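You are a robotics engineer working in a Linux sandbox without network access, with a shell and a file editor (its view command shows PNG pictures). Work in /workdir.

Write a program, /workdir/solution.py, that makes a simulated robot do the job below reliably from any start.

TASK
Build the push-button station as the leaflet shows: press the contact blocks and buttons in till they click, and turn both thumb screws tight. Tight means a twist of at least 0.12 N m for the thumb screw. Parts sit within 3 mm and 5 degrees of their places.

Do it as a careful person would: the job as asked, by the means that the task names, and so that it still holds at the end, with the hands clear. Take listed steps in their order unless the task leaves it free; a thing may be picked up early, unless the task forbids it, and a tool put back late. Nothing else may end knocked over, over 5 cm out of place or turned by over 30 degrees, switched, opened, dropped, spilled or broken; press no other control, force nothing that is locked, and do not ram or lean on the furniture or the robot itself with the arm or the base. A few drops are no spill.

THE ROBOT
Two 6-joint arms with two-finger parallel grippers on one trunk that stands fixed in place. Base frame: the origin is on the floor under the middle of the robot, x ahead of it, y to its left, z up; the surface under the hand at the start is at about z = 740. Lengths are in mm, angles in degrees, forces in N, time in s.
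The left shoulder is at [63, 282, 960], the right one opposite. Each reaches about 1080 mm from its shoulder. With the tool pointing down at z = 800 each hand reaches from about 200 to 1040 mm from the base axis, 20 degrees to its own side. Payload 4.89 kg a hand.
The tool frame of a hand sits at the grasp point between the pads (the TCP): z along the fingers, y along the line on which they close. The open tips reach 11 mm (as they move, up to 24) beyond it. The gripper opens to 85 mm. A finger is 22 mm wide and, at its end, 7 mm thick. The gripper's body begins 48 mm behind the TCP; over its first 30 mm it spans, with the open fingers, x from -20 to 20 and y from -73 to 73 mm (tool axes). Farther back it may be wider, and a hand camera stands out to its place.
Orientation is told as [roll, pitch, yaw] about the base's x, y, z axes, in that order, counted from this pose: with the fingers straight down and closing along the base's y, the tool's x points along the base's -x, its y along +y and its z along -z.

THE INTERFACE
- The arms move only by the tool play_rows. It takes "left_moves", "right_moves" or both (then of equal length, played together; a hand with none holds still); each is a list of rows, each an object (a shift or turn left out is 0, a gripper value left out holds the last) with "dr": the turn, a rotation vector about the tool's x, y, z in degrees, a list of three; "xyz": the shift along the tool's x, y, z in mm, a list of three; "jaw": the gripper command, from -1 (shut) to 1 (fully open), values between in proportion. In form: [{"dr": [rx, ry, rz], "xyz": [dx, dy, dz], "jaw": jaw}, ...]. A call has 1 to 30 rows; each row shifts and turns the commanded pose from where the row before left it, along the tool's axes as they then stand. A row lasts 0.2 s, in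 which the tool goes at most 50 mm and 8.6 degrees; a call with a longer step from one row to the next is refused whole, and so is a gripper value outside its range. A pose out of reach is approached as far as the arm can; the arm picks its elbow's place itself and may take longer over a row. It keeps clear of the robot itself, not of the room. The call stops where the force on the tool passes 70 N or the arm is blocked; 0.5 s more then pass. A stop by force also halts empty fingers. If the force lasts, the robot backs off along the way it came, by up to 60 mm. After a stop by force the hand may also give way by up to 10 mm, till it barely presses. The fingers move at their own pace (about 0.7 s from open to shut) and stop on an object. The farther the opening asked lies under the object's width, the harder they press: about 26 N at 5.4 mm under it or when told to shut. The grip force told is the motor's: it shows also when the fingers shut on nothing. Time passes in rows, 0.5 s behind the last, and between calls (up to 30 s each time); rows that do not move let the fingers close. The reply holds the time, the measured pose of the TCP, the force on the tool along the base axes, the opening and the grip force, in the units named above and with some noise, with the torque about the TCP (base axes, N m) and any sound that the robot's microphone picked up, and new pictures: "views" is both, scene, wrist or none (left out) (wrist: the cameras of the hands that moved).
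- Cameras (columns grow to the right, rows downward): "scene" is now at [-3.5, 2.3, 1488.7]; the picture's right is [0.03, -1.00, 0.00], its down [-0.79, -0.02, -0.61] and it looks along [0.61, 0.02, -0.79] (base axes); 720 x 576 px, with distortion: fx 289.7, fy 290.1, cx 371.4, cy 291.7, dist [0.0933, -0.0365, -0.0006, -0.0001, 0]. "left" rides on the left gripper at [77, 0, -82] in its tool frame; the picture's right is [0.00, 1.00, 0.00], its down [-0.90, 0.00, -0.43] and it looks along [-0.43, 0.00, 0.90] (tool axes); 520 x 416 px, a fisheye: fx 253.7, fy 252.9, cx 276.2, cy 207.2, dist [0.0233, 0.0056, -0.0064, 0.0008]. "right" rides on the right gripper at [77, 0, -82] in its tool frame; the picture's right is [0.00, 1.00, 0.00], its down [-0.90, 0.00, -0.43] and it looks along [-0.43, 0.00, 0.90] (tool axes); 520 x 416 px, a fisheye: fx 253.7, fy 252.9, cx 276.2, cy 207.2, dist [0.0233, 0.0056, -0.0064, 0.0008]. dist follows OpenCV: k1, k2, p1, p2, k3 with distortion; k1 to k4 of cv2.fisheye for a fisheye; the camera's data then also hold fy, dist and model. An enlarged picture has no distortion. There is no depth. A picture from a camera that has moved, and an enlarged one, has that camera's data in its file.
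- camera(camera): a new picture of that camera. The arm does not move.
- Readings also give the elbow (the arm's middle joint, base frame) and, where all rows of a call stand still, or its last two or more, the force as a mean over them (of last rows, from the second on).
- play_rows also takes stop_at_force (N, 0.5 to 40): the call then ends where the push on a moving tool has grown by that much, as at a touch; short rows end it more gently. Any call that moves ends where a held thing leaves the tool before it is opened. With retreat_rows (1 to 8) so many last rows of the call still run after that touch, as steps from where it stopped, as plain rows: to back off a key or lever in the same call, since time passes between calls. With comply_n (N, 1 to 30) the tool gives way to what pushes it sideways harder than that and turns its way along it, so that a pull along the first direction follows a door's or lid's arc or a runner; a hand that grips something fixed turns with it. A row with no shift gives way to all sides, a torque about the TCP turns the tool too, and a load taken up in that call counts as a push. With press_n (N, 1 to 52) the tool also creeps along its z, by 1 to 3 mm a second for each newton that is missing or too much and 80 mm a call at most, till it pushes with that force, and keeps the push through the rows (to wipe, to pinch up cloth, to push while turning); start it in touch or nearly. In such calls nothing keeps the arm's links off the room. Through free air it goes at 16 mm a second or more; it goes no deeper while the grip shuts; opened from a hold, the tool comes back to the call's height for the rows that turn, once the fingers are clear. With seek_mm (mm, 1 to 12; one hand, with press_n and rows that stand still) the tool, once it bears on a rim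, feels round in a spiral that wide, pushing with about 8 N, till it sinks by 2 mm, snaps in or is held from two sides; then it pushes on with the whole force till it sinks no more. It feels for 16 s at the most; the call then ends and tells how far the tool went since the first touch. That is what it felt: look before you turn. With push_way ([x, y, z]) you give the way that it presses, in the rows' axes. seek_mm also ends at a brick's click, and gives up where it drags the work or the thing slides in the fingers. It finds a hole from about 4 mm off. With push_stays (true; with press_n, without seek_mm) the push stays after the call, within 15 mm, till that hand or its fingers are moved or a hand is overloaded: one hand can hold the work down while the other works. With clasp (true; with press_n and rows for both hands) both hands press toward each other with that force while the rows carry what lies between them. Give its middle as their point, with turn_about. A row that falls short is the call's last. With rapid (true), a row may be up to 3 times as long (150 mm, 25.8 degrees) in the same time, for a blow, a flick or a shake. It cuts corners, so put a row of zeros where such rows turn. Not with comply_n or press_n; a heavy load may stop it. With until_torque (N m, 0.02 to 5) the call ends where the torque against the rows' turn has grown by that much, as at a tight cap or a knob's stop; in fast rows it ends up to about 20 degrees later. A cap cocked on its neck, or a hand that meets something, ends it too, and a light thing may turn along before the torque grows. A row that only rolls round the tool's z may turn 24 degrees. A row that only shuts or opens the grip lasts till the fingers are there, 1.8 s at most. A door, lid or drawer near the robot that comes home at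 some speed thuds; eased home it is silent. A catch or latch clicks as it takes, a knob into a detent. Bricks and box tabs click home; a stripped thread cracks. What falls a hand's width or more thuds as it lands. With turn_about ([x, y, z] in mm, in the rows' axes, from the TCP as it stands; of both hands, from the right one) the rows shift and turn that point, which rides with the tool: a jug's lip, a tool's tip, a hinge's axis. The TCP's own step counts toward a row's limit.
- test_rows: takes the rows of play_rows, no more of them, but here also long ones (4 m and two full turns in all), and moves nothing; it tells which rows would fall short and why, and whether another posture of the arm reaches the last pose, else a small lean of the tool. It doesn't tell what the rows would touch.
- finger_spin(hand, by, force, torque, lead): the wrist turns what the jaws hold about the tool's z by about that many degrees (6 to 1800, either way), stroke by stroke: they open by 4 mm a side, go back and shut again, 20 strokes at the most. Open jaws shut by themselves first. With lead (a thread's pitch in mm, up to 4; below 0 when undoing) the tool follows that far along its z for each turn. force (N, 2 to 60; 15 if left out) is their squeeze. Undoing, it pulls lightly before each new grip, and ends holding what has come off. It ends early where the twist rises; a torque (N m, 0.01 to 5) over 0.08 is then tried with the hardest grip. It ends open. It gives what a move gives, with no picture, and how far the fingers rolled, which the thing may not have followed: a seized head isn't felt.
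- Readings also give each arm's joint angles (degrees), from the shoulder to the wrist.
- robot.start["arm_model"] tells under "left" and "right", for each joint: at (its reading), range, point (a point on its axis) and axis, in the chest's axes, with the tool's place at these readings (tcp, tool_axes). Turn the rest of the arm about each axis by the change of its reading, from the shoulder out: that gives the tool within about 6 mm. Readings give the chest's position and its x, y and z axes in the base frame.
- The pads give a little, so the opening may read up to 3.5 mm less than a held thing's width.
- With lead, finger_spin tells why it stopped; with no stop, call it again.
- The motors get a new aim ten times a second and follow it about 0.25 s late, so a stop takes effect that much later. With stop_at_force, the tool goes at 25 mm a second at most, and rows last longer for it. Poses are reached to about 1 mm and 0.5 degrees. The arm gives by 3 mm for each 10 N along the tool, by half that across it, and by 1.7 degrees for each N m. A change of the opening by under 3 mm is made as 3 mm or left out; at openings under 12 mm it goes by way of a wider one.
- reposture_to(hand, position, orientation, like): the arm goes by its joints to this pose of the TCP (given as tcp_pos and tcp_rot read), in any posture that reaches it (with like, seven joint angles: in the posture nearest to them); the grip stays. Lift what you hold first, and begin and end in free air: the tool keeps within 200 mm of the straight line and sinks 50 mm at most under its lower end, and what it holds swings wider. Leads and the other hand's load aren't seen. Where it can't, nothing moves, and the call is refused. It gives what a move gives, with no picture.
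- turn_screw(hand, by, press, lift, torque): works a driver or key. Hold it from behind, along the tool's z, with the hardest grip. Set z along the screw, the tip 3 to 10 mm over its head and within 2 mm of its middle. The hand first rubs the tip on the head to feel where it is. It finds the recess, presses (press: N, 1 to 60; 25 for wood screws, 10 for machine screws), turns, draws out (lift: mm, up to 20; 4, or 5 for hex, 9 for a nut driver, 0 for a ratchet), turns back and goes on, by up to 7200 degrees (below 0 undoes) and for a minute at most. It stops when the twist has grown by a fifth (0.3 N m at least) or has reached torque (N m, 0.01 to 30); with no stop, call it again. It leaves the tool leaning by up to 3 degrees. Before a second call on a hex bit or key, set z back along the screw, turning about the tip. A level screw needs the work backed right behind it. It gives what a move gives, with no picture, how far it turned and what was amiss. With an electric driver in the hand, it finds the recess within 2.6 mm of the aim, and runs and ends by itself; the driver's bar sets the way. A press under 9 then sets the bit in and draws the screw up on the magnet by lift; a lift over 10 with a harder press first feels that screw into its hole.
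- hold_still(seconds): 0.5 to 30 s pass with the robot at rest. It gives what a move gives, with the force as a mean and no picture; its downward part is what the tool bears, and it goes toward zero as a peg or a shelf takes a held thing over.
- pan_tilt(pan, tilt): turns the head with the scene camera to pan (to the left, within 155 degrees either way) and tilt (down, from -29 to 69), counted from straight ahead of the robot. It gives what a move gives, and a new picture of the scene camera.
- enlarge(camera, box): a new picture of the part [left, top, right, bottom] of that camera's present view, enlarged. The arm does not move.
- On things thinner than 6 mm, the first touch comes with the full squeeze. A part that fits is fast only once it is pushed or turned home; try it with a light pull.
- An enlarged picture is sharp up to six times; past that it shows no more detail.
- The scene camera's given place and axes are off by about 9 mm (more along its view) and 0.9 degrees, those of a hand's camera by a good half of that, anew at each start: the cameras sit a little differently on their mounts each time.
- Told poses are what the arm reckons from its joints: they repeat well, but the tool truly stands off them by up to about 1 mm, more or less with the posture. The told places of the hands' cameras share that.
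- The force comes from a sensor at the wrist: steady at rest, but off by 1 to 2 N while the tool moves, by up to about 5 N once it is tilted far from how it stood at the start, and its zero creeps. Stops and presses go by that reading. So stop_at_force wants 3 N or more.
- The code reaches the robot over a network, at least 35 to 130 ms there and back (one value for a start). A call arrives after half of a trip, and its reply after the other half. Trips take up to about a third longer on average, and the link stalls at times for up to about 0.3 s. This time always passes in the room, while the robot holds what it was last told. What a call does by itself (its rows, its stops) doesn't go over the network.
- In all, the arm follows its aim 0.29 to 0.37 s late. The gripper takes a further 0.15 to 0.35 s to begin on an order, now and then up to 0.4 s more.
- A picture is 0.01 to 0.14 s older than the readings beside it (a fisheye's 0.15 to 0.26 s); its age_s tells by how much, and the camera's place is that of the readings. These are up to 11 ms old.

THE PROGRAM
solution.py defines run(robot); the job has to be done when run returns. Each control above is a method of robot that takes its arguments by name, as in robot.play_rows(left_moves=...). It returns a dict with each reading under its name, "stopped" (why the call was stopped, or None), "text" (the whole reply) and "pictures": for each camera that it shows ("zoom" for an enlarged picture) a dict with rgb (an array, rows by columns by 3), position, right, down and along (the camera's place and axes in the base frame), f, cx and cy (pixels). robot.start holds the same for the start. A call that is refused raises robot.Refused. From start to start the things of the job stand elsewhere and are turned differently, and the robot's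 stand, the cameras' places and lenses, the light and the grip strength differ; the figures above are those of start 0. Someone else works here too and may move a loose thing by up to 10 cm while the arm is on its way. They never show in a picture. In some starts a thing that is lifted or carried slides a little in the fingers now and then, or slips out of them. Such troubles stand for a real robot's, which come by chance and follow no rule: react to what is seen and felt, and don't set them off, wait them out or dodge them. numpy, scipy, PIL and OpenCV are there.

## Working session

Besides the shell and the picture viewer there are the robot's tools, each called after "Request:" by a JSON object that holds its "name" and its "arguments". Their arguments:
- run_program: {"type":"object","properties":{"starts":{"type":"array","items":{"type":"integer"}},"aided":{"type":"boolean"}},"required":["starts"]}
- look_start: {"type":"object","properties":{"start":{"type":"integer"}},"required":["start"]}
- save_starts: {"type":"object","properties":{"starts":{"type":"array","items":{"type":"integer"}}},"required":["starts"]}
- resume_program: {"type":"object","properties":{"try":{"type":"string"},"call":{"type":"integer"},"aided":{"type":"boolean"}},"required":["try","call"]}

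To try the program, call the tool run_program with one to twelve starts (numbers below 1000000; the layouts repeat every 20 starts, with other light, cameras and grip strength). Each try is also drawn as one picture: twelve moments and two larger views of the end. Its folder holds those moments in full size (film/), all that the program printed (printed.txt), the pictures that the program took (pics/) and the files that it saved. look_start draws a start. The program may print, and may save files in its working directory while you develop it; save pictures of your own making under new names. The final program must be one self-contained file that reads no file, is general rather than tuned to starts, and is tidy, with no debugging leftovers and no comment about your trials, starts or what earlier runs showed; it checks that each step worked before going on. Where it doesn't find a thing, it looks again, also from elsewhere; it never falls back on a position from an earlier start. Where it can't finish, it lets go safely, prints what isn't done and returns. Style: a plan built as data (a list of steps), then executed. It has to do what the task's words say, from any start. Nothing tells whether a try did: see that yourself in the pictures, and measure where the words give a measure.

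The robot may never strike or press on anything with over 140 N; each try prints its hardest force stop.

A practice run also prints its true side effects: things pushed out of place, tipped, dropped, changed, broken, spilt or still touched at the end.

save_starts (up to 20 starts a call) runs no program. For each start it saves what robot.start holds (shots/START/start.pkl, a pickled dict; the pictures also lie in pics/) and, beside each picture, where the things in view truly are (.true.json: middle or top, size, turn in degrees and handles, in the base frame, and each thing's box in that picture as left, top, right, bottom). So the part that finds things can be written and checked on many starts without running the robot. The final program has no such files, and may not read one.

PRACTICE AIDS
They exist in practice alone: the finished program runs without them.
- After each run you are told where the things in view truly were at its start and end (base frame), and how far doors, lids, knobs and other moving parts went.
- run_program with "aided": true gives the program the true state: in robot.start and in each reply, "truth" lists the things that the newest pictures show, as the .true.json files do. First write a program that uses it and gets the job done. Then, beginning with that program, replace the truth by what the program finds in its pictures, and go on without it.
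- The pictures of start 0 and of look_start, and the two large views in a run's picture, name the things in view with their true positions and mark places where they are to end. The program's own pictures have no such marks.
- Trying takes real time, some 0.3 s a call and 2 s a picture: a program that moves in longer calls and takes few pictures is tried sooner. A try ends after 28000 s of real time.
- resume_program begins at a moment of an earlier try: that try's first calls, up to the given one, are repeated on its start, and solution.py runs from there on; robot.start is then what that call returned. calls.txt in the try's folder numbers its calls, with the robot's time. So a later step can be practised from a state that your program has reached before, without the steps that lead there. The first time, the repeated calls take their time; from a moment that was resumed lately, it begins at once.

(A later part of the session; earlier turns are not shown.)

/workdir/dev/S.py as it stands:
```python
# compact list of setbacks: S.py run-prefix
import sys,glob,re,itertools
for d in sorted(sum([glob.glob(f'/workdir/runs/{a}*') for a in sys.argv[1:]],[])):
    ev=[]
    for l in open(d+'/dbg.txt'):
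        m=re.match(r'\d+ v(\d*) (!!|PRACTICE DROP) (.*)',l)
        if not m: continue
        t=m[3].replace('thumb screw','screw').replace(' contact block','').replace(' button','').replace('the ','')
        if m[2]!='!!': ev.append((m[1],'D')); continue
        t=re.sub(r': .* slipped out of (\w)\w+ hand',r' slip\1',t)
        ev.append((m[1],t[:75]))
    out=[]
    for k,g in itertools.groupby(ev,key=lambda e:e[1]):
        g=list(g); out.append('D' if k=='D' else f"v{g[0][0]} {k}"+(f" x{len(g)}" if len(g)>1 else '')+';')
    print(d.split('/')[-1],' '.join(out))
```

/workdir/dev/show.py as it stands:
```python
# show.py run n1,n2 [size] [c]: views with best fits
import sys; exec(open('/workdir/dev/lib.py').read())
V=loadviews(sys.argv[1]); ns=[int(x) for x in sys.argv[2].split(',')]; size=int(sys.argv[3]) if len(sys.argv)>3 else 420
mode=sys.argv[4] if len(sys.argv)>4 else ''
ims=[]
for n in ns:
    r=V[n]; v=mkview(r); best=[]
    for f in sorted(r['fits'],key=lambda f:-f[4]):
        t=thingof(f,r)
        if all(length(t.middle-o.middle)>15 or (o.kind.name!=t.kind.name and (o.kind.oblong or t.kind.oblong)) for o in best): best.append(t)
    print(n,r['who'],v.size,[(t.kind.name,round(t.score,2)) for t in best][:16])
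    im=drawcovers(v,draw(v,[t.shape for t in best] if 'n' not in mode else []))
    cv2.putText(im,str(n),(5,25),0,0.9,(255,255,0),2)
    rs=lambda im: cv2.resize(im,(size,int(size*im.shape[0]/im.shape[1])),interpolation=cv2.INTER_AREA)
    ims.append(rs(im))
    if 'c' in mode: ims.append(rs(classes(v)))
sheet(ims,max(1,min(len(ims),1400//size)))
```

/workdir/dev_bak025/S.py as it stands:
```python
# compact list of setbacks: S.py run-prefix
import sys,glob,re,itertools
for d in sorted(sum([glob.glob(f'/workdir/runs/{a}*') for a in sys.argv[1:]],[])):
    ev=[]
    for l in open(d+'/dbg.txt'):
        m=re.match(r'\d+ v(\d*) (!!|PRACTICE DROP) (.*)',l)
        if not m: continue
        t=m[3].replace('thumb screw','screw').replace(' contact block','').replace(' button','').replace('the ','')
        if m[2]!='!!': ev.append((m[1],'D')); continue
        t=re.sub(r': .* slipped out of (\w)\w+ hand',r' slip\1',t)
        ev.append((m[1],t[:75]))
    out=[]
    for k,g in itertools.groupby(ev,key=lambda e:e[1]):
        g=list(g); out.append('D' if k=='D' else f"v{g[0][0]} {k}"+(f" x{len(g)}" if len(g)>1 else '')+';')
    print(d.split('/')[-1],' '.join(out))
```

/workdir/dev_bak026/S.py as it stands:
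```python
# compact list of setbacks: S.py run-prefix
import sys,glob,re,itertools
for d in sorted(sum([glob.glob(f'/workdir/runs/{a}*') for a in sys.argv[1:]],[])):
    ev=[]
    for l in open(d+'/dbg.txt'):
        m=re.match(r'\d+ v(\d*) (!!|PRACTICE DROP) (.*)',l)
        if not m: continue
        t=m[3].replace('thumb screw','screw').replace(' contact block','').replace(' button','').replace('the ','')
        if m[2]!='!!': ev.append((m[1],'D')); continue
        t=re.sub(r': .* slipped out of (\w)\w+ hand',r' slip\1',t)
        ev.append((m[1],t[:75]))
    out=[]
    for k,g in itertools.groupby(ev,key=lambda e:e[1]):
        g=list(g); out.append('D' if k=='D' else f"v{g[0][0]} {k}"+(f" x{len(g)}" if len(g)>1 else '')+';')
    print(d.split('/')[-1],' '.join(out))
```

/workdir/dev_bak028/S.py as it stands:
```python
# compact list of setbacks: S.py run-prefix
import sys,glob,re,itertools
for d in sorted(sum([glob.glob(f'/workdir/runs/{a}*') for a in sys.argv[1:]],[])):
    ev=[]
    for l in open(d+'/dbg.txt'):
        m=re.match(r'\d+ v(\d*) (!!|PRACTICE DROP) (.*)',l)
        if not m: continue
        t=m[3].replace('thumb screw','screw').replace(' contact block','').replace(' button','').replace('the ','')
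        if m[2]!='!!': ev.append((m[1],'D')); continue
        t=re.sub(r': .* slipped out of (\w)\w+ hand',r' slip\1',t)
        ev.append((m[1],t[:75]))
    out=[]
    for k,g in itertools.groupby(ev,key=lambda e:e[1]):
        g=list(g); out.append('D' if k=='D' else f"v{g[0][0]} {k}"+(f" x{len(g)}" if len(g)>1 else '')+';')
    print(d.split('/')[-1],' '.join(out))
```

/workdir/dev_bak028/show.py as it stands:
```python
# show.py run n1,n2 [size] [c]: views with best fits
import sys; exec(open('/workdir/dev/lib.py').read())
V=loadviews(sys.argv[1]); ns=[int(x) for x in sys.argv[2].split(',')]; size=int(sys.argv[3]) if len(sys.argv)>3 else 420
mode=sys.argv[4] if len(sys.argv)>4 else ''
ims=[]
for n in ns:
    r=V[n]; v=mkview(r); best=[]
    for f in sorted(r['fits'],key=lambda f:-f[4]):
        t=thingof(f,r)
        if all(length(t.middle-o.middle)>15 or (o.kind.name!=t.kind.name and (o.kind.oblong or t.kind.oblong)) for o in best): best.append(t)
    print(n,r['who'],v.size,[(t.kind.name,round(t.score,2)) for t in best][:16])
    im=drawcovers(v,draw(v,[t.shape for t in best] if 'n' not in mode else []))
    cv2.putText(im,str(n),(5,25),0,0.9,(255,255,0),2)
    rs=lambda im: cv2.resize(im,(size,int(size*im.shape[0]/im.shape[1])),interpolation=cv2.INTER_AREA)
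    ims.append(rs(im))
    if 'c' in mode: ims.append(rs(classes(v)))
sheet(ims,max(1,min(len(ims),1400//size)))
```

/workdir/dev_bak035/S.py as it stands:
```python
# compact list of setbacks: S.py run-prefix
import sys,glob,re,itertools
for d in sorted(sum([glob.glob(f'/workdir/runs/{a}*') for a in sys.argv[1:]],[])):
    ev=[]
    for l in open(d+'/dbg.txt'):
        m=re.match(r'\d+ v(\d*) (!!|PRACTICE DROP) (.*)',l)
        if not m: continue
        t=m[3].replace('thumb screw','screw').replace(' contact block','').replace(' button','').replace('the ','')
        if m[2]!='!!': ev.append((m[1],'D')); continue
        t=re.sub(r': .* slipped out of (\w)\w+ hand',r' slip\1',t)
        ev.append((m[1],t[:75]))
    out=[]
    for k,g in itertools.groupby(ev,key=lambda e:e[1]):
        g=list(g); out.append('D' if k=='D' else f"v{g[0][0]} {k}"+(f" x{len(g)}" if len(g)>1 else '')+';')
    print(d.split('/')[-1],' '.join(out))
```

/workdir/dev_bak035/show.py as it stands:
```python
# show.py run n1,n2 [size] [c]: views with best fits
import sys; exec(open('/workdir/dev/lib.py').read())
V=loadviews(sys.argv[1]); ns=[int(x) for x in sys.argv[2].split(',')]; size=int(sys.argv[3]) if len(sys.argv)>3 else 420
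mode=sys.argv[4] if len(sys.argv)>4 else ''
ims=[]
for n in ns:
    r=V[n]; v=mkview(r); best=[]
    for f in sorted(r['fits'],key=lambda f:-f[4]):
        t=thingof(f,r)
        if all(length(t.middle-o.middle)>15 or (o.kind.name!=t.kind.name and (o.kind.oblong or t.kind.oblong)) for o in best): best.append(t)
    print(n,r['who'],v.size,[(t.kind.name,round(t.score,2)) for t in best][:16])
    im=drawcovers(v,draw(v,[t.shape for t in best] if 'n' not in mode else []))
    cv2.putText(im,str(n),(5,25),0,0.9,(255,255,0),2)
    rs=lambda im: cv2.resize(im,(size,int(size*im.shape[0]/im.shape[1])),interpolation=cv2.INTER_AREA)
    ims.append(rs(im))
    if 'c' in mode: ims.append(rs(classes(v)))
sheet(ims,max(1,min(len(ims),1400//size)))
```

```bash
cd /workdir; rm -rf dev_bak040; cp -r dev dev_bak040; python3 dev/S.py 040_start114 040_start124 040_start128; n=$(grep -n "FITTED blue" runs/040_start114/dbg.txt | cut -d: -f1); sed -n "$((n+2)),\$p" runs/040_start114/dbg.txt | grep -v -E "feel|play_rows|carry_out|sight_st" | cut -c1-210 | head -50
```

```text
040_start114 v55 white: white is not where it was seen; v63 white: white has been moved x2; v121 white: white is nowhere to be seen; v134 The station is built.;
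040_start124 v11 first green: fingers met 0 mm instead of green block; v25 second green slipr; v33 second green: green block has been moved; v61 lid: lid did not go in; v91 The station is built.;
040_start128 v11 first green: fingers met 0 mm instead of green block; v69 The station is built.;
1002 v54 survey  -> None <station t0 [502.0, 49.6, 775.0] y-101.3 s0.00> clutter 3790  
1008 v55 measure  left <white button t0 [373.7, 20.2, 767.8] y-6.9 s0.80> -> None  (2.5s)
1008 v55 !! white button: the white button is not where it was seen
1016 v56 survey  -> None <white button t0 [373.4, 19.8, 767.8] y6.3 s0.80> clutter 3790  (2.1s)
1034 v59 locate  left white button [502.0, 49.6, 775.0] 150 [[497.9, 29.1, 774.0]/[-0.0, -0.0, -101.3]] -> None  (25.4s)
1073 v62 locate  left white button [373.4, 19.8, 767.8] 47.50 -> <white button t0 [374.8, 19.1, 767.8] y-1.3 s0.77> true push button err[-1.2, 0.1, 0.5] tilt 0 (13.4s)
1093 v63 !! white button: the white button has been moved
1099 v64 survey  -> None <white button t0 [373.8, 20.2, 767.8] y-6.6 s0.81> <station t0 [501.2, 48.5, 775.0] y-101.4 s0.00> clutter 3795  (1.2s)
1116 v67 locate  left white button [501.2, 48.5, 775.0] 150 [[497.0, 27.9, 774.0]/[-0.0, -0.0, -101.4]] -> None  (22.0s)
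1155 v70 locate  left white button [373.8, 20.2, 767.8] 47.50 -> <white button t0 [374.7, 19.1, 767.8] y2.9 s0.76> true push button err[-1.3, 0.1, 0.5] tilt 0 (15.6s)
1176 v71 !! white button: the white button has been moved
1184 v72 survey  -> None <station t0 [501.1, 48.7, 775.0] y-101.4 s0.00> clutter 3885 MISSING ['white button'] (2.9s)
1203 v75 locate  left white button [501.1, 48.7, 775.0] 150 [[496.9, 28.1, 774.0]/[-0.0, -0.0, -101.4]] -> None  (30.4s)
1273 v81 locate  left white button [560.0, 0.0, 760.0] 130 -> None  (12.4s)
1302 v84 locate  left white button [370.0, 0.0, 760.0] 130 -> None  (20.6s)
1341 v87 locate  left white button [560.0, 200.0, 760.0] 130 -> None  (19.3s)
1375 v90 locate  left white button [370.0, 200.0, 760.0] 130 -> None  (21.5s)
1424 v94 locate  right white button [560.0, -200.0, 760.0] 130 -> None  (14.8s)
1454 v97 locate  right white button [370.0, -200.0, 760.0] 130 -> None  (12.9s)
1490 v100 locate  left white button [750.0, 200.0, 760.0] 130 -> None  (12.0s)
1523 v103 locate  right white button [750.0, -200.0, 760.0] 130 -> None  (10.4s)
1556 v106 locate  left white button [560.0, 400.0, 760.0] 130 -> None  (11.0s)
1584 v109 locate  left white button [370.0, 400.0, 760.0] 130 -> None  (16.3s)
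1617 v112 locate  left white button [750.0, 400.0, 760.0] 130 -> None  (13.4s)
1652 v115 locate  right white button [560.0, -400.0, 760.0] 130 -> None  (30.3s)
1698 v118 locate  right white button [370.0, -400.0, 760.0] 130 -> None  (28.9s)
1745 v121 locate  right white button [750.0, -400.0, 760.0] 130 -> None  (11.6s)
1745 v121 !! white button: the white button is nowhere to be seen
1763 v122 survey  -> None <leaflet t0 [780.9, 43.8, 872.5] y-93.2 s0.77> <white button t0 [373.6, 20.3, 767.8] y1.6 s0.80> <station t0 [501.3, 48.4, 775.0] y-101.4 s0.00> clutter 3790  (2.3s)
1783 v125 locate  left white button [501.3, 48.4, 775.0] 150 [[497.2, 27.8, 774.0]/[-0.0, -0.0, -101.4]] -> None  (19.9s)
1820 v128 locate  left white button [373.6, 20.3, 767.8] 47.50 -> <white button t0 [374.8, 19.2, 767.8] y4.5 s0.79> true push button err[-1.2, 0.2, 0.5] tilt 0 (4.0s)
1836 v129 take  -> None left white button fit25 25.2 mid[-0.4, 0.0, 19.1] pitch0.1 lean0 
1841 v130 check_load left  -> None mid[-0.4, -0.1, 19.6] pitch0.1 s0.55 err[-1.2, -0.8, 0.2] truetilt 0 vs 0 
1853 v130 press left 7 -> None [497.   27.8 820.9] 
1856 v130 press left 19 -> None [497.1  27.7 820.8] 
1859 v130 FITTED white button push button [0.9, -0.1, 0.5] tilt 0
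1864 v131 survey  -> None <station t0 [501.2, 48.7, 775.0] y-101.3 s0.00> clutter 3800  
1869 v132 measure  right <mushroom button t0 [394.9, -271.2, 776.0] y2.6 s0.89> -> <mushroom button t0 [398.2, -266.6, 776.0] y2.1 s1.00>  
1878 v133 take  -> None right mushroom button fit39.5 39.5 mid[-0.3, 0.0, 14.9] pitch0.2 lean0 
1885 v134 check_load right  -> None mid[-0.4, 0.0, 14.9] pitch0.2 s0.80 err[-1.4, 0.3, -0.2] truetilt 0 vs 0 
1899 v134 press right 19 -> None [489.8 -12.2 824.7] 
1902 v134 FITTED mushroom button mushroom button [0.4, -0.8, 0.0] tilt 0
1906 v134 !! The station is built.
```

```bash
cd /workdir; ls; cat dev/build.sh; wc -l dev/p*.py; python3 dev/show.py 040_start114 55,63,71,129 340 c
```

```text
dbg.txt
dev
dev_bak021
dev_bak022
dev_bak025
dev_bak026
dev_bak028
dev_bak035
dev_bak040
pics
runs
shots
show_truth.py
solution.py
start0
#!/bin/bash
# build.sh [final|extra files]
cd /workdir/dev
if [ "$1" = final ]; then cat p[0-9]_*.py > ../solution.py; else cat p[0-9]_*.py hook.py "$@" > ../solution.py; fi
cd .. && python3 -c "import solution" && wc -l solution.py
  396 dev/p1_vision.py
  405 dev/p2_parts.py
  290 dev/p3_robot.py
  421 dev/p4_bench.py
  343 dev/p5_job.py
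 1855 total
55 look_down_on [520 520] [('white button', 0.18), ('white button', 0.13), ('white button', 0.11), ('white button', 0.11), ('white button', 0.08), ('white button', 0.07), ('white button', 0.05), ('white button', 0.0), ('white button', 0.0)]
63 grasp [520 520] [('white button', 0.46)]
71 grasp [520 520] [('white button', 0.37)]
129 grasp [520 520] [('white button', 0.48)]
```

View /workdir/pics/m.png

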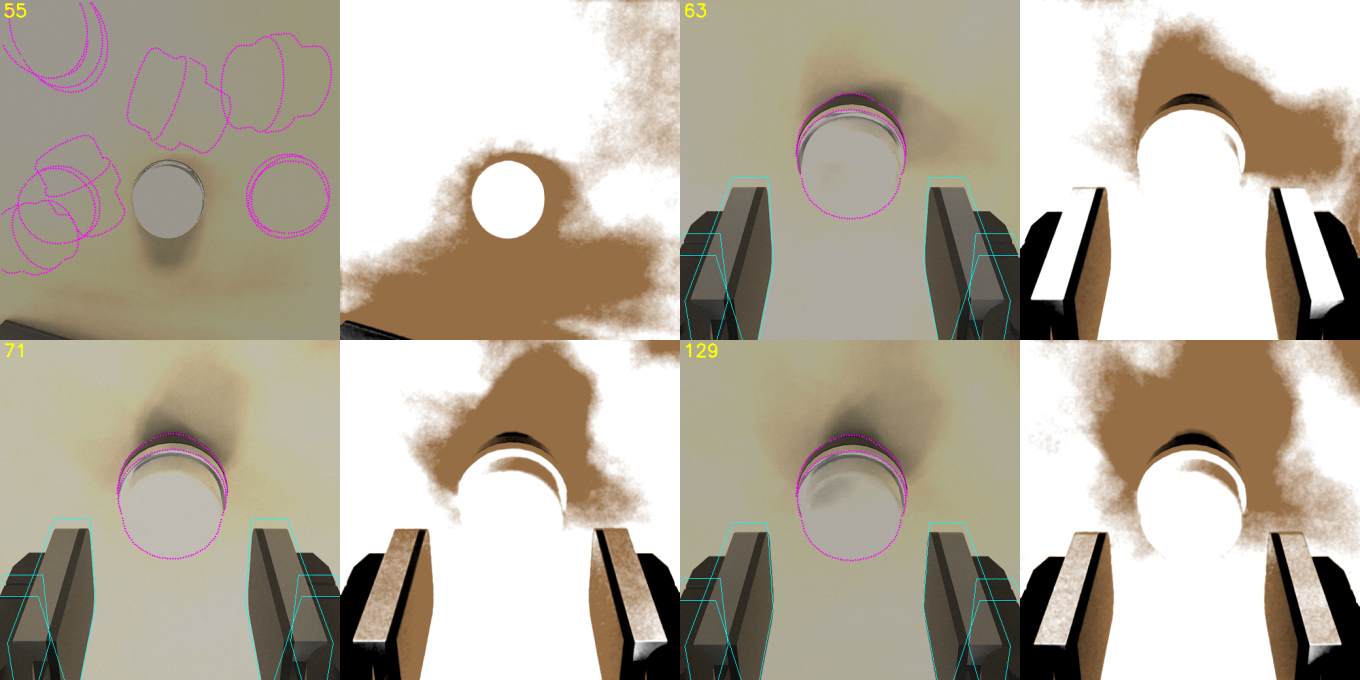

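```bash
cd /workdir; cat dev/p4_bench.py
```

```text
# ---------------------------------------------------------------- the table

THREE_SIDES = ((0, 30, -30), (115, 90, 140), (-115, -90, -140))


def assembled(fitted):
    """The station as a kind of its own, with these parts in their places."""
    parts = [solid for kind, place in fitted for solid in placed(kind.shape, place)]
    if not any(kind is LID for kind, _ in fitted):
        return Kind("station", BASE.shape + parts)
    outside = [solid for solid in parts if solid.points[:, 2].max() > 40]
    return Kind("station", outside + BASE.shape[:2] + [Solid(None, BASE.shape[0].points)])


def tool_at(grip, pitch=0, flip=0, shallower=0):
    """The TCP's pose in a part's frame for this grip."""
    return grip.tips @ Pose(R=turn(Y * pitch) @ turn(Z * flip)) @ Pose(Z * -(tip_of(grip.width) + shallower))


def lean_of(pose):
    """How far the fingers point away from straight down."""
    return float(np.degrees(np.arccos(np.clip(-pose.R[2, 2], -1, 1))))


def same_grasp(pose, other):
    """Whether the fingers stand about alike at two poses, either way round."""
    return length(pose.p - other.p) < 8 and np.abs(pose.R.T @ other.R).trace() > 2.95


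def grasps(thing):
    """The ways to take a thing from above: (cost, the thing turned to suit, grip, TCP in the thing's frame)."""
    found = []
    for yaw, (number, grip), pitch, flip, shallower in itertools.product(
            range(0, 360, thing.kind.period), enumerate(thing.kind.grips), (0, -20, 20), (0, 180), (0, 4)):
        turned, tool = Thing(thing.kind, thing.pose @ Pose(R=turn(Z * yaw))), tool_at(grip, pitch, flip, shallower)
        lean = lean_of(turned.pose @ tool)
        if lean < 48:
            cost = 3 * lean + 10 * abs(pitch) + 50 * shallower + 60 * number + 400 * (grip.use == "lift")
            found.append((cost, turned, grip, tool))
    return sorted(found, key=lambda entry: entry[0])[:200]


class Bench:
    """The robot and what it knows of the things on the table. It is wary once a step has had a setback.

    secured tells for each filled place of the station how many pops had been heard when its part was made fast.
    """

    def __init__(self, robot, parts):
        self.link = Link(robot)
        self.hands = [Hand(self.link, "left"), Hand(self.link, "right")]
        self.head = Head(self.link)
        self.parts, self.loose, self.fitted, self.secured = Counter(parts), Counter(parts), [], {}
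        self.station, self.mislaid, self.things, self.edge = None, None, [], None
        self.clutter, self.foreign = np.empty((0, 3)), cKDTree(np.empty((0, 2)))
        self.mismatches, self.failed_grasps, self.hunts = [], [], Counter()
        self.wary, self.whim = False, np.random.default_rng(0)

    @property
    def holder(self):
        return next((hand for hand in self.hands if hand.load), None)

    def other(self, hand):
        return self.hands[hand is self.hands[0]]

    def handiest(self, point):
        """Both hands, the one that gets to the point more easily first."""
        return sorted(self.hands, key=lambda hand: (not hand.reaches(point), hand.span(point)))

    def of_kind(self, kind):
        return [thing for thing in self.things if thing.kind is kind]

    def replace(self, thing, by=None):
        """Forgets a thing (if one is given) and notes another (if one is given)."""
        self.things = [other for other in self.things if other is not thing] + ([by] if by else [])
        if thing is self.station and by:
            self.station = by

    def note(self, place, kind=None):
        """Notes that a place of the station holds a part of this kind (None: that it is open again)."""
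        self.fitted = [entry for entry in self.fitted if entry[1] is not place] + ([(kind, place)] if kind else [])
        self.loose = self.parts - Counter(kind for kind, _ in self.fitted)
        self.replace(self.station, Thing(assembled(self.fitted), self.station.pose))

    def in_doubt(self, place):
        return self.secured.get(place) != self.link.pops

    # -- looking

    def merit(self, thing):
        """How far a match is to be believed.

        Less if little of it shows, if it has proved wrong before, or if it lies on a foreign thing or at the table's edge.
        """
        wrong = sum(other.kind.name == thing.kind.name and length(other.middle - thing.middle) < 25 for other in self.mismatches)
        foreign = self.foreign.query(thing.middle[:2])[0] < 8
        return thing.score * min(thing.seen / 45, 1) - 0.15 * wrong - 0.25 * foreign - (beyond(self.edge, thing.middle) > -12)

    def still_there(self, view, thing):
        """Whether the picture shows a thing where it was."""
        again = refitted([view], thing, covers_near([other for other in self.things if other is not thing], thing.middle))
        return again.score > SURE - 0.2 * (thing.kind is LEAFLET) and length(again.middle - thing.middle) < 6

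    def survey(self):
        """Takes the hands out of the way and finds everything with the scene camera."""
        for hand in self.hands:
            self.park(hand)
        view = self.head.look()
        self.edge = find_table_edge(view)
        for hand in self.hands:
            hand.table_edge = self.edge
        area = area_between(*WORK_CORNERS, self.edge)

        known = [thing for thing in self.things if thing is not self.mislaid and self.still_there(view, thing)]
        if not any(thing.kind is LEAFLET for thing in known):
            known += find_leaflet(view)
        station = self.station.kind if self.station else assembled([])
        missing = Counter([station, STAND]) + self.loose - Counter(thing.kind for thing in known)
        missing = dict(sorted(missing.items(), key=lambda item: (PLAINEST_FIRST.index(item[0].colour), not item[0].oblong)))
        free = Area(area.cells, area.usable & (self.foreign.query(area.cells)[0] > 14))
        self.things = known + find(view, missing, free, known, self.merit)

        if not self.station and not self.of_kind(station):
            self.clutter = find_clutter(view, area, self.things)
            self.hunt(station)
        self.station = next(iter(self.of_kind(station)), self.station)
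        self.replace(self.station, self.station)
        self.clutter = find_clutter(view, area, self.things)

    def look_down_on(self, hand, point, size, rolls=range(-135, 136, 45)):
        """Takes the hand camera above a point and looks at so many mm round it."""
        self.park(self.other(hand))
        _, yaw, roll = hand.wrist(Pose(point, tool_axes(0)))
        above = np.append(point[:2], max(point[2], TABLE + 20) + 25 + 0.3 * size)
        options = []
        for turned, ahead in itertools.product(rolls, (70 - 0.15 * size, 0)):
            axes = tool_axes(yaw - roll + turned)
            options.append([hand.within_span(Pose(above - ahead * axes[:, 0], axes))])
        self.go(hand, options, 85, costs=[0, 150] * len(rolls))
        return hand.look(point, size)

    def measure(self, hand, thing):
        """Finds a thing on the table again with the hand's camera; None if it is not there."""
        radius = thing.kind.size / 2 + 45
        view = self.look_down_on(hand, thing.middle, 2 * radius)
        area = area_between(thing.middle[:2] - radius, thing.middle[:2] + radius, self.edge)
        others = [other for other in self.things if other is not thing]
        wanted = {**{kind: 0 for kind in +self.loose}, thing.kind: 1}
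        found = next(iter(find(view, wanted, area, others, self.merit)), None)
        self.replace(thing, found)
        return found

    def sight_station(self, views, covers=(), added=()):
        """The station's exact pose in these views; added are parts that it has beside those fitted.

        Its seats look alike, so it has to match better here than farther along.
        """
        kind, matches = assembled([*self.fitted, *added]) if added else self.station.kind, []
        for along in (0, -21, 21, -42, 42):
            poses = [self.station.pose @ Pose(X * along, turn(Z * yaw)) for yaw in (-2, 0, 2)]
            _, start = search(views, kind.shape, poses, 12, covers)[0]
            matches.append(refitted(views, Thing(kind, start), covers, ON_LEVEL, 2.0))
        found = max(matches, key=lambda match: match.score + 0.05 * (match is matches[0]))
        if found.score < 0.4 or length(found.pose.p - self.station.pose.p) > 16:
            self.mislaid = self.station
            raise Mismatch("the station is not where it was seen")
        self.replace(self.station, Thing(self.station.kind, level(*found.pose.p[:2], TABLE, found.pose.yaw)))
        return found.pose

    def locate(self, hand, kind, point, radius, likely=()):
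        """Looks from three sides for a thing of this kind, however it lies; None if there is none."""
        views = [self.look_down_on(hand, point, 2 * radius + 20, rolls) for rolls in THREE_SIDES]
        if self.station and self.station.near(point, 30):
            with contextlib.suppress(Setback):
                self.sight_station(views)
        area = area_between(point[:2] - radius, point[:2] + radius, self.edge)
        found = find_anyhow(views, kind, area, self.things, self.merit, likely)
        self.replace(None, found)
        return found

    def hunt(self, kind):
        """Searches the table with the hand cameras for a thing that the scene camera does not show."""
        self.hunts[kind] += 1
        if self.hunts[kind] > 3:
            raise Setback(f"the {kind.name} is lost")
        spots = [np.array([x, y, TABLE + 20]) for x in (370, 560, 750) for y in range(-400, 401, 200)]
        first = self.station.middle if self.station else np.mean(spots, axis=0)
        for spot in sorted(spots, key=lambda spot: length(spot - first)):
            with contextlib.suppress(Unreachable):
                if self.locate(self.handiest(spot)[0], kind, spot, 130):
                    return
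        self.mismatches = []
        raise Setback(f"the {kind.name} is nowhere to be seen")

    def calibrate(self, hand, thing):
        """Learns how the hand's camera sits on its mount by viewing one thing from three sides."""
        sights, corners, best = [], thing.kind.shape[0].points, thing
        for rolls in THREE_SIDES:
            view = self.look_down_on(hand, np.append(best.middle[:2], thing.middle[2]), thing.kind.size + 100, rolls)
            poses = [level(*best.middle[:2], TABLE + z, bearing(best.pose.R[:, 0]) + yaw)
                     for yaw in (-3, 0, 3, 177, 180, 183) for z in range(-24, 25, 8)]
            matches = [Thing(thing.kind, pose) for _, pose in search([view], thing.kind.shape, poses, UNALIGNED, step=4)[:6]]
            for reach in (6, 2):
                matches = [refitted([view], match, free=NEARLY_LEVEL, reach=reach) for match in matches]
            best = max(matches, key=lambda match: match.score)
            if best.score < SURE:
                raise Setback(f"the {thing.kind.name} is not where it was seen")
            sights.append((view.camera, (view.camera.inverse() @ best.pose)(corners)))
        start = level(*best.pose.p[:2], TABLE, best.pose.yaw)

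        def misses(x):
            error, true = Pose(x[:3], turn(x[3:6])), (start @ level(x[6], x[7], 0, x[8]))(corners)
            return np.append([(camera @ error)(seen) - true for camera, seen in sights], x[:6] / (12, 12, 12, 1, 1, 1))

        x = least_squares(misses, np.zeros(9)).x
        if np.sqrt(np.mean(misses(x) ** 2)) > 1.2:
            raise Setback(f"the views of the {thing.kind.name} do not agree")
        hand.mount = hand.mount @ Pose(x[:3], turn(x[3:6]))
        found = Thing(thing.kind, start @ level(x[6], x[7], 0, x[8]))
        self.replace(thing, found)
        return found

    # -- moving

    def obstacles(self, ignore=None):
        return np.vstack([self.clutter] + [thing.skin for thing in self.things if thing is not ignore])

    def route(self, hand, goal):
        """A way to the goal, clear of all things and round the leaflet if need be. A load is carried low."""
        start, points = hand.pose, self.obstacles()
        if length((goal.p - start.p)[:2]) < 12 and length(turn_of(start.R.T @ goal.R)) < 8:
            return [goal]
        corners = np.vstack([solid.points for solid in hand.solids()])
        floor, step, opening = (TABLE + 25, 20, None) if hand.load else (TABLE + 55, 40, 85)

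        def clear_height(pose):
            lowest, best = max(floor - (corners @ pose.R[2]).min(), 0 if hand.load else pose.p[2]), (-99, 0)
            for z in lowest + np.arange(0, 136, 15):
                best = max(best, (round(min(hand.room(Pose((*pose.p[:2], z), pose.R), points, opening), 12)), -z))
                if best[0] == 12:
                    break
            return best[0], -best[1]

        ways = []
        for via in ([], [pose.shifted(X * min(560 - pose.p[0], 0)) for pose in (start, goal)]):
            poses = [hand.within_span(pose) for pose in hand.course([*via, goal], step, 7.5)]
            rooms, heights = np.transpose([clear_height(pose) for pose in poses])
            heights[[0, -1]] = np.maximum(heights[[0, -1]], (start.p[2], goal.p[2]))
            count = np.arange(len(poses))
            heights = (heights - (20 if hand.load else 35) * np.abs(count - count[:, None])).max(axis=1)
            way = [Pose((*pose.p[:2], z), pose.R) for pose, z in zip(poses, heights)]
            ways.append((rooms.sum() - 12 * len(rooms), way + [goal]))
            if rooms.min() == 12:
                break
        return max(ways, key=lambda entry: entry[0])[1]

    def go(self, hand, options, opening=None, ignore=None, costs=None):
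        """Each option is a list of poses to take in turn. Goes to the first pose of the best; returns its number."""
        points, yaw = self.obstacles(ignore), hand.wrist(hand.pose)[1]
        openings, ranked = np.broadcast_to(opening, len(options)), []
        for number, poses in enumerate(options):
            room = min(hand.room(pose, points, openings[number]) for pose in poses)
            roll = max(abs(hand.wrist(pose)[2]) for pose in poses)
            swing = abs(hand.wrist(poses[0])[1] - yaw)
            cost = 40 * max(8 - room, 0) + 200 * max(1 - room, 0) + 3 * max(roll - 125, 0) + swing / 3
            if room > -3 and roll < 168:
                ranked.append((cost + (costs[number] if costs else 0) + self.wary * self.whim.uniform(0, 60), number))
        for _, number in sorted(ranked)[:12]:
            way = self.route(hand, options[number][0])
            if hand.can_follow(way + options[number][1:]):
                hand.follow(way, opening=openings[number])
                return number
        raise Unreachable(f"the {hand.side} hand has no clear way there")

    def park(self, hand):
        if length(hand.pose.p - hand.home.p) > 20:
            hand.follow(self.route(hand, hand.home), within=4)

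    def clear_spots(self, near, room):
        """Points of the bare table that both hands reach, as (cost, point), the handiest first."""
        spots = np.array([spot for spot in itertools.product(range(360, 661, 30), range(-240, 241, 30), [TABLE])
                          if all(hand.reaches(np.array(spot), -30) for hand in self.hands)])
        lacking = [room - cKDTree(self.obstacles()[:, :2]).query(spots[:, :2])[0],
                   130 - cKDTree(self.station.skin[:, :2]).query(spots[:, :2])[0],
                   170 + beyond(self.edge, spots)]
        costs = np.linalg.norm(spots - near, axis=1) / 4 + (10, 5, 5) @ np.maximum(lacking, 0)
        return [(costs[k], spots[k]) for k in np.argsort(costs)[:15]]

    # -- handling

    def grasp(self, hand, found, places):
        """Takes a thing that has been measured closely, so that the wrist can turn it to one of the places; lifts it clear.

        A block's plunger hardly shows in the dark base, so a block from there is only lifted out.
        """
        self.park(self.other(hand))
        choices, options, costs = list(itertools.product(grasps(found), (9, 5)[:1 + self.wary])), [], []
        clear = max(found.skin[:, 2].max() + 15, TABLE + 52)
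        for (cost, turned, grip, tool), play in choices:
            goal = turned.pose @ tool
            back = (clear - goal(Z * tip_of(grip.width))[2]) / goal.R[2, 2]
            options.append([goal @ Pose(Z * back * share) for share in (1, 0.5, 0)])
            roll = min(abs(hand.wrist(place @ tool)[2]) for place in places) if grip.use == "fit" else 0
            failures = sum(same_grasp(goal, other) for other in self.failed_grasps)
            costs.append(cost + 3 * max(roll - 125, 0) + 300 * (roll > 160) + 50 * (9 - play) + 350 * failures)
        number = self.go(hand, options, [grip.width + play for (_, _, grip, _), play in choices], found, costs)
        (_, turned, grip, tool), approach = choices[number][0], options[number][2].inverse() @ options[number][0]

        self.replace(found)
        view = hand.look(found.middle, found.kind.size + 60)
        turned = refitted([view], turned, covers_near(self.things, found.middle), reach=2.5)
        if turned.score < 0.6 * found.score:
            raise Mismatch(f"the {found.kind.name} has been moved")
        goal = turned.pose @ tool
        self.failed_grasps.append(goal)
        hand.follow([goal @ approach], within=0.8)
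        if hand.feel(goal) > 4:
            hand.follow([goal @ approach], within=4, step=15)
            raise Unreachable(f"the fingers met something beside the {found.kind.name}")
        if found.kind.facets and self.station.near(found.middle, 20):
            grip = grip._replace(use="lift")
        hand.take(turned, grip, FROM_TABLE if turned.pose.R[2, 2] > 0.9999 else UNSURE)
        if hand.feel(goal @ approach, step=5) > 6:
            hand.feel(goal)
            hand.let_go()
            raise Setback(f"the {found.kind.name} does not come free")
        self.failed_grasps.pop()

    def drag_clear(self, hand, thing):
        """Draws a thing away from its neighbours, with the shut finger tips on its top."""
        self.park(self.other(hand))
        skin, points = thing.skin, self.obstacles(thing)
        others = cKDTree(points[points[:, 2] > skin[:, 2].min() + 5, :2])
        distance = 12 if self.station.near(thing.middle, 15) else 45

        def room(shift):
            gaps = [min(others.query((skin + share * shift)[:, :2])[0].min(), 30) for share in (0.2, 0.5, 1)]
            return sum(gaps) - max(beyond(self.edge, skin + shift).max() + 40, 0)

        shift = max((turn(Z * yaw) @ X * distance for yaw in range(0, 360, 20)), key=room)
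        top = np.append(thing.middle[:2], skin[:, 2].max() + tip_of(0))
        goals = [Pose(top, tool_axes(bearing(shift) + yaw)) for yaw in (0, 90, 180, 270)]
        goal = goals[self.go(hand, [[goal.shifted(Z * 25), goal.shifted(shift + Z * 5)] for goal in goals], 0, thing)]
        hand.feel(goal.shifted(Z * -12))
        hand.play(hand.rows([hand.pose.shifted(shift)], 5), press_n=6)
        hand.back_off()

    def pick(self, kind, fitters, places):
        """Picks up the part of this kind that is nearest to the station, so that it can end in one of these hands."""
        def hands_for(thing):
            upright = thing.pose.R[2, 2] > 0.7
            return sorted(self.handiest(thing.middle), key=lambda hand: (
                not hand.reaches(thing.middle, 25), (hand if upright else self.other(hand)) not in fitters))

        if not self.of_kind(kind):
            self.hunt(kind)
        seen = min(self.of_kind(kind), key=lambda thing: length(thing.middle - self.station.middle))
        if self.wary or seen.pose.R[2] @ kind.rests[0].R[2] < 0.99:
            self.replace(seen)
            found = self.locate(hands_for(seen)[0], kind, seen.middle, kind.size / 2 + 35)
        else:
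            found = self.measure(hands_for(seen)[0], seen)
        try:
            if found is None:
                raise Mismatch(f"the {kind.name} is not where it was seen")
            for hand in hands_for(found):
                with contextlib.suppress(Unreachable):
                    return self.grasp(hand, found, places)
        except Mismatch:
            self.mismatches.append(found or seen)
            raise
        self.drag_clear(hands_for(found)[0], found)
        raise Setback(f"there was no room for the fingers round the {kind.name}")

    def hand_over(self, giver):
        """Rights a part by passing it to the other hand, which takes it by its top."""
        taker, kind, top = self.other(giver), giver.load.kind, giver.load.pose.R[:, 2]
        self.park(taker)
        lean = np.clip(90 - length(turn_between(Z, top)) / 2, 35, 55)
        axes = max((turn(X * -giver.sign * lean) @ tool_axes(yaw) for yaw in (90, -90)), key=lambda axes: (axes @ top)[2])
        costs, points = zip(*((cost + 8 * height, spot + Z * height)
                              for cost, spot in self.clear_spots(giver.pose.p, 70) for height in (75, 130)))
        self.go(giver, [[Pose(point, axes) @ Pose(-giver.load.middle)] for point in points], costs=costs)
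        giver.leeway = UNSURE
        giver.check_load(giver.look(giver.held.middle, kind.size + 45))

        part, grip = giver.held, kind.grips[0]
        goals = [part.pose @ tool_at(grip, flip=flip) for flip in (0, 180)]
        goal = goals[self.go(taker, [[goal @ Pose(Z * -70), goal] for goal in goals], grip.width + 13)]
        taker.follow([goal @ Pose(Z * -25)], within=0.8, step=15)
        if taker.feel(goal) > 2:
            raise Setback(f"the {taker.side} hand did not get round the {kind.name}")
        taker.take(part, grip, FROM_HAND)
        giver.let_go(55)
        self.park(giver)

    def set_down(self, hand):
        """Puts the load on a free spot of the table that both hands reach."""
        self.park(self.other(hand))
        lean = turn(turn_between(hand.load.pose.R @ hand.grip.down, Z))
        height = max((solid.points @ lean[2]).max() + (0 if solid.colour else 2) for solid in hand.solids())
        costs, goals = zip(*((cost, Pose(spot + Z * height, tool_axes(yaw) @ lean))
                             for cost, spot in self.clear_spots(hand.pose.p, 60) for yaw in range(0, 360, 30)))
        goal = goals[self.go(hand, [[goal.shifted(Z * 55), goal] for goal in goals], costs=costs)]
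        hand.feel(goal.shifted(Z * -1))
        hand.let_go(55)

    def fetch(self, kind, fitters, places):
        """Gets a part of this kind into one of these hands, held by its top; returns that hand."""
        for _ in range(4):
            if not self.holder:
                self.pick(kind, fitters, places)
            if self.holder.grip.use == "pass" and self.other(self.holder) in fitters and self.holder.fumbles < 3:
                self.hand_over(self.holder)
            if self.holder.grip.use == "fit" and self.holder in fitters and self.holder.fumbles < 3:
                return self.holder
            self.set_down(self.holder)
            self.survey()
        raise Setback(f"the {kind.name} could not be got into the right hold")
```

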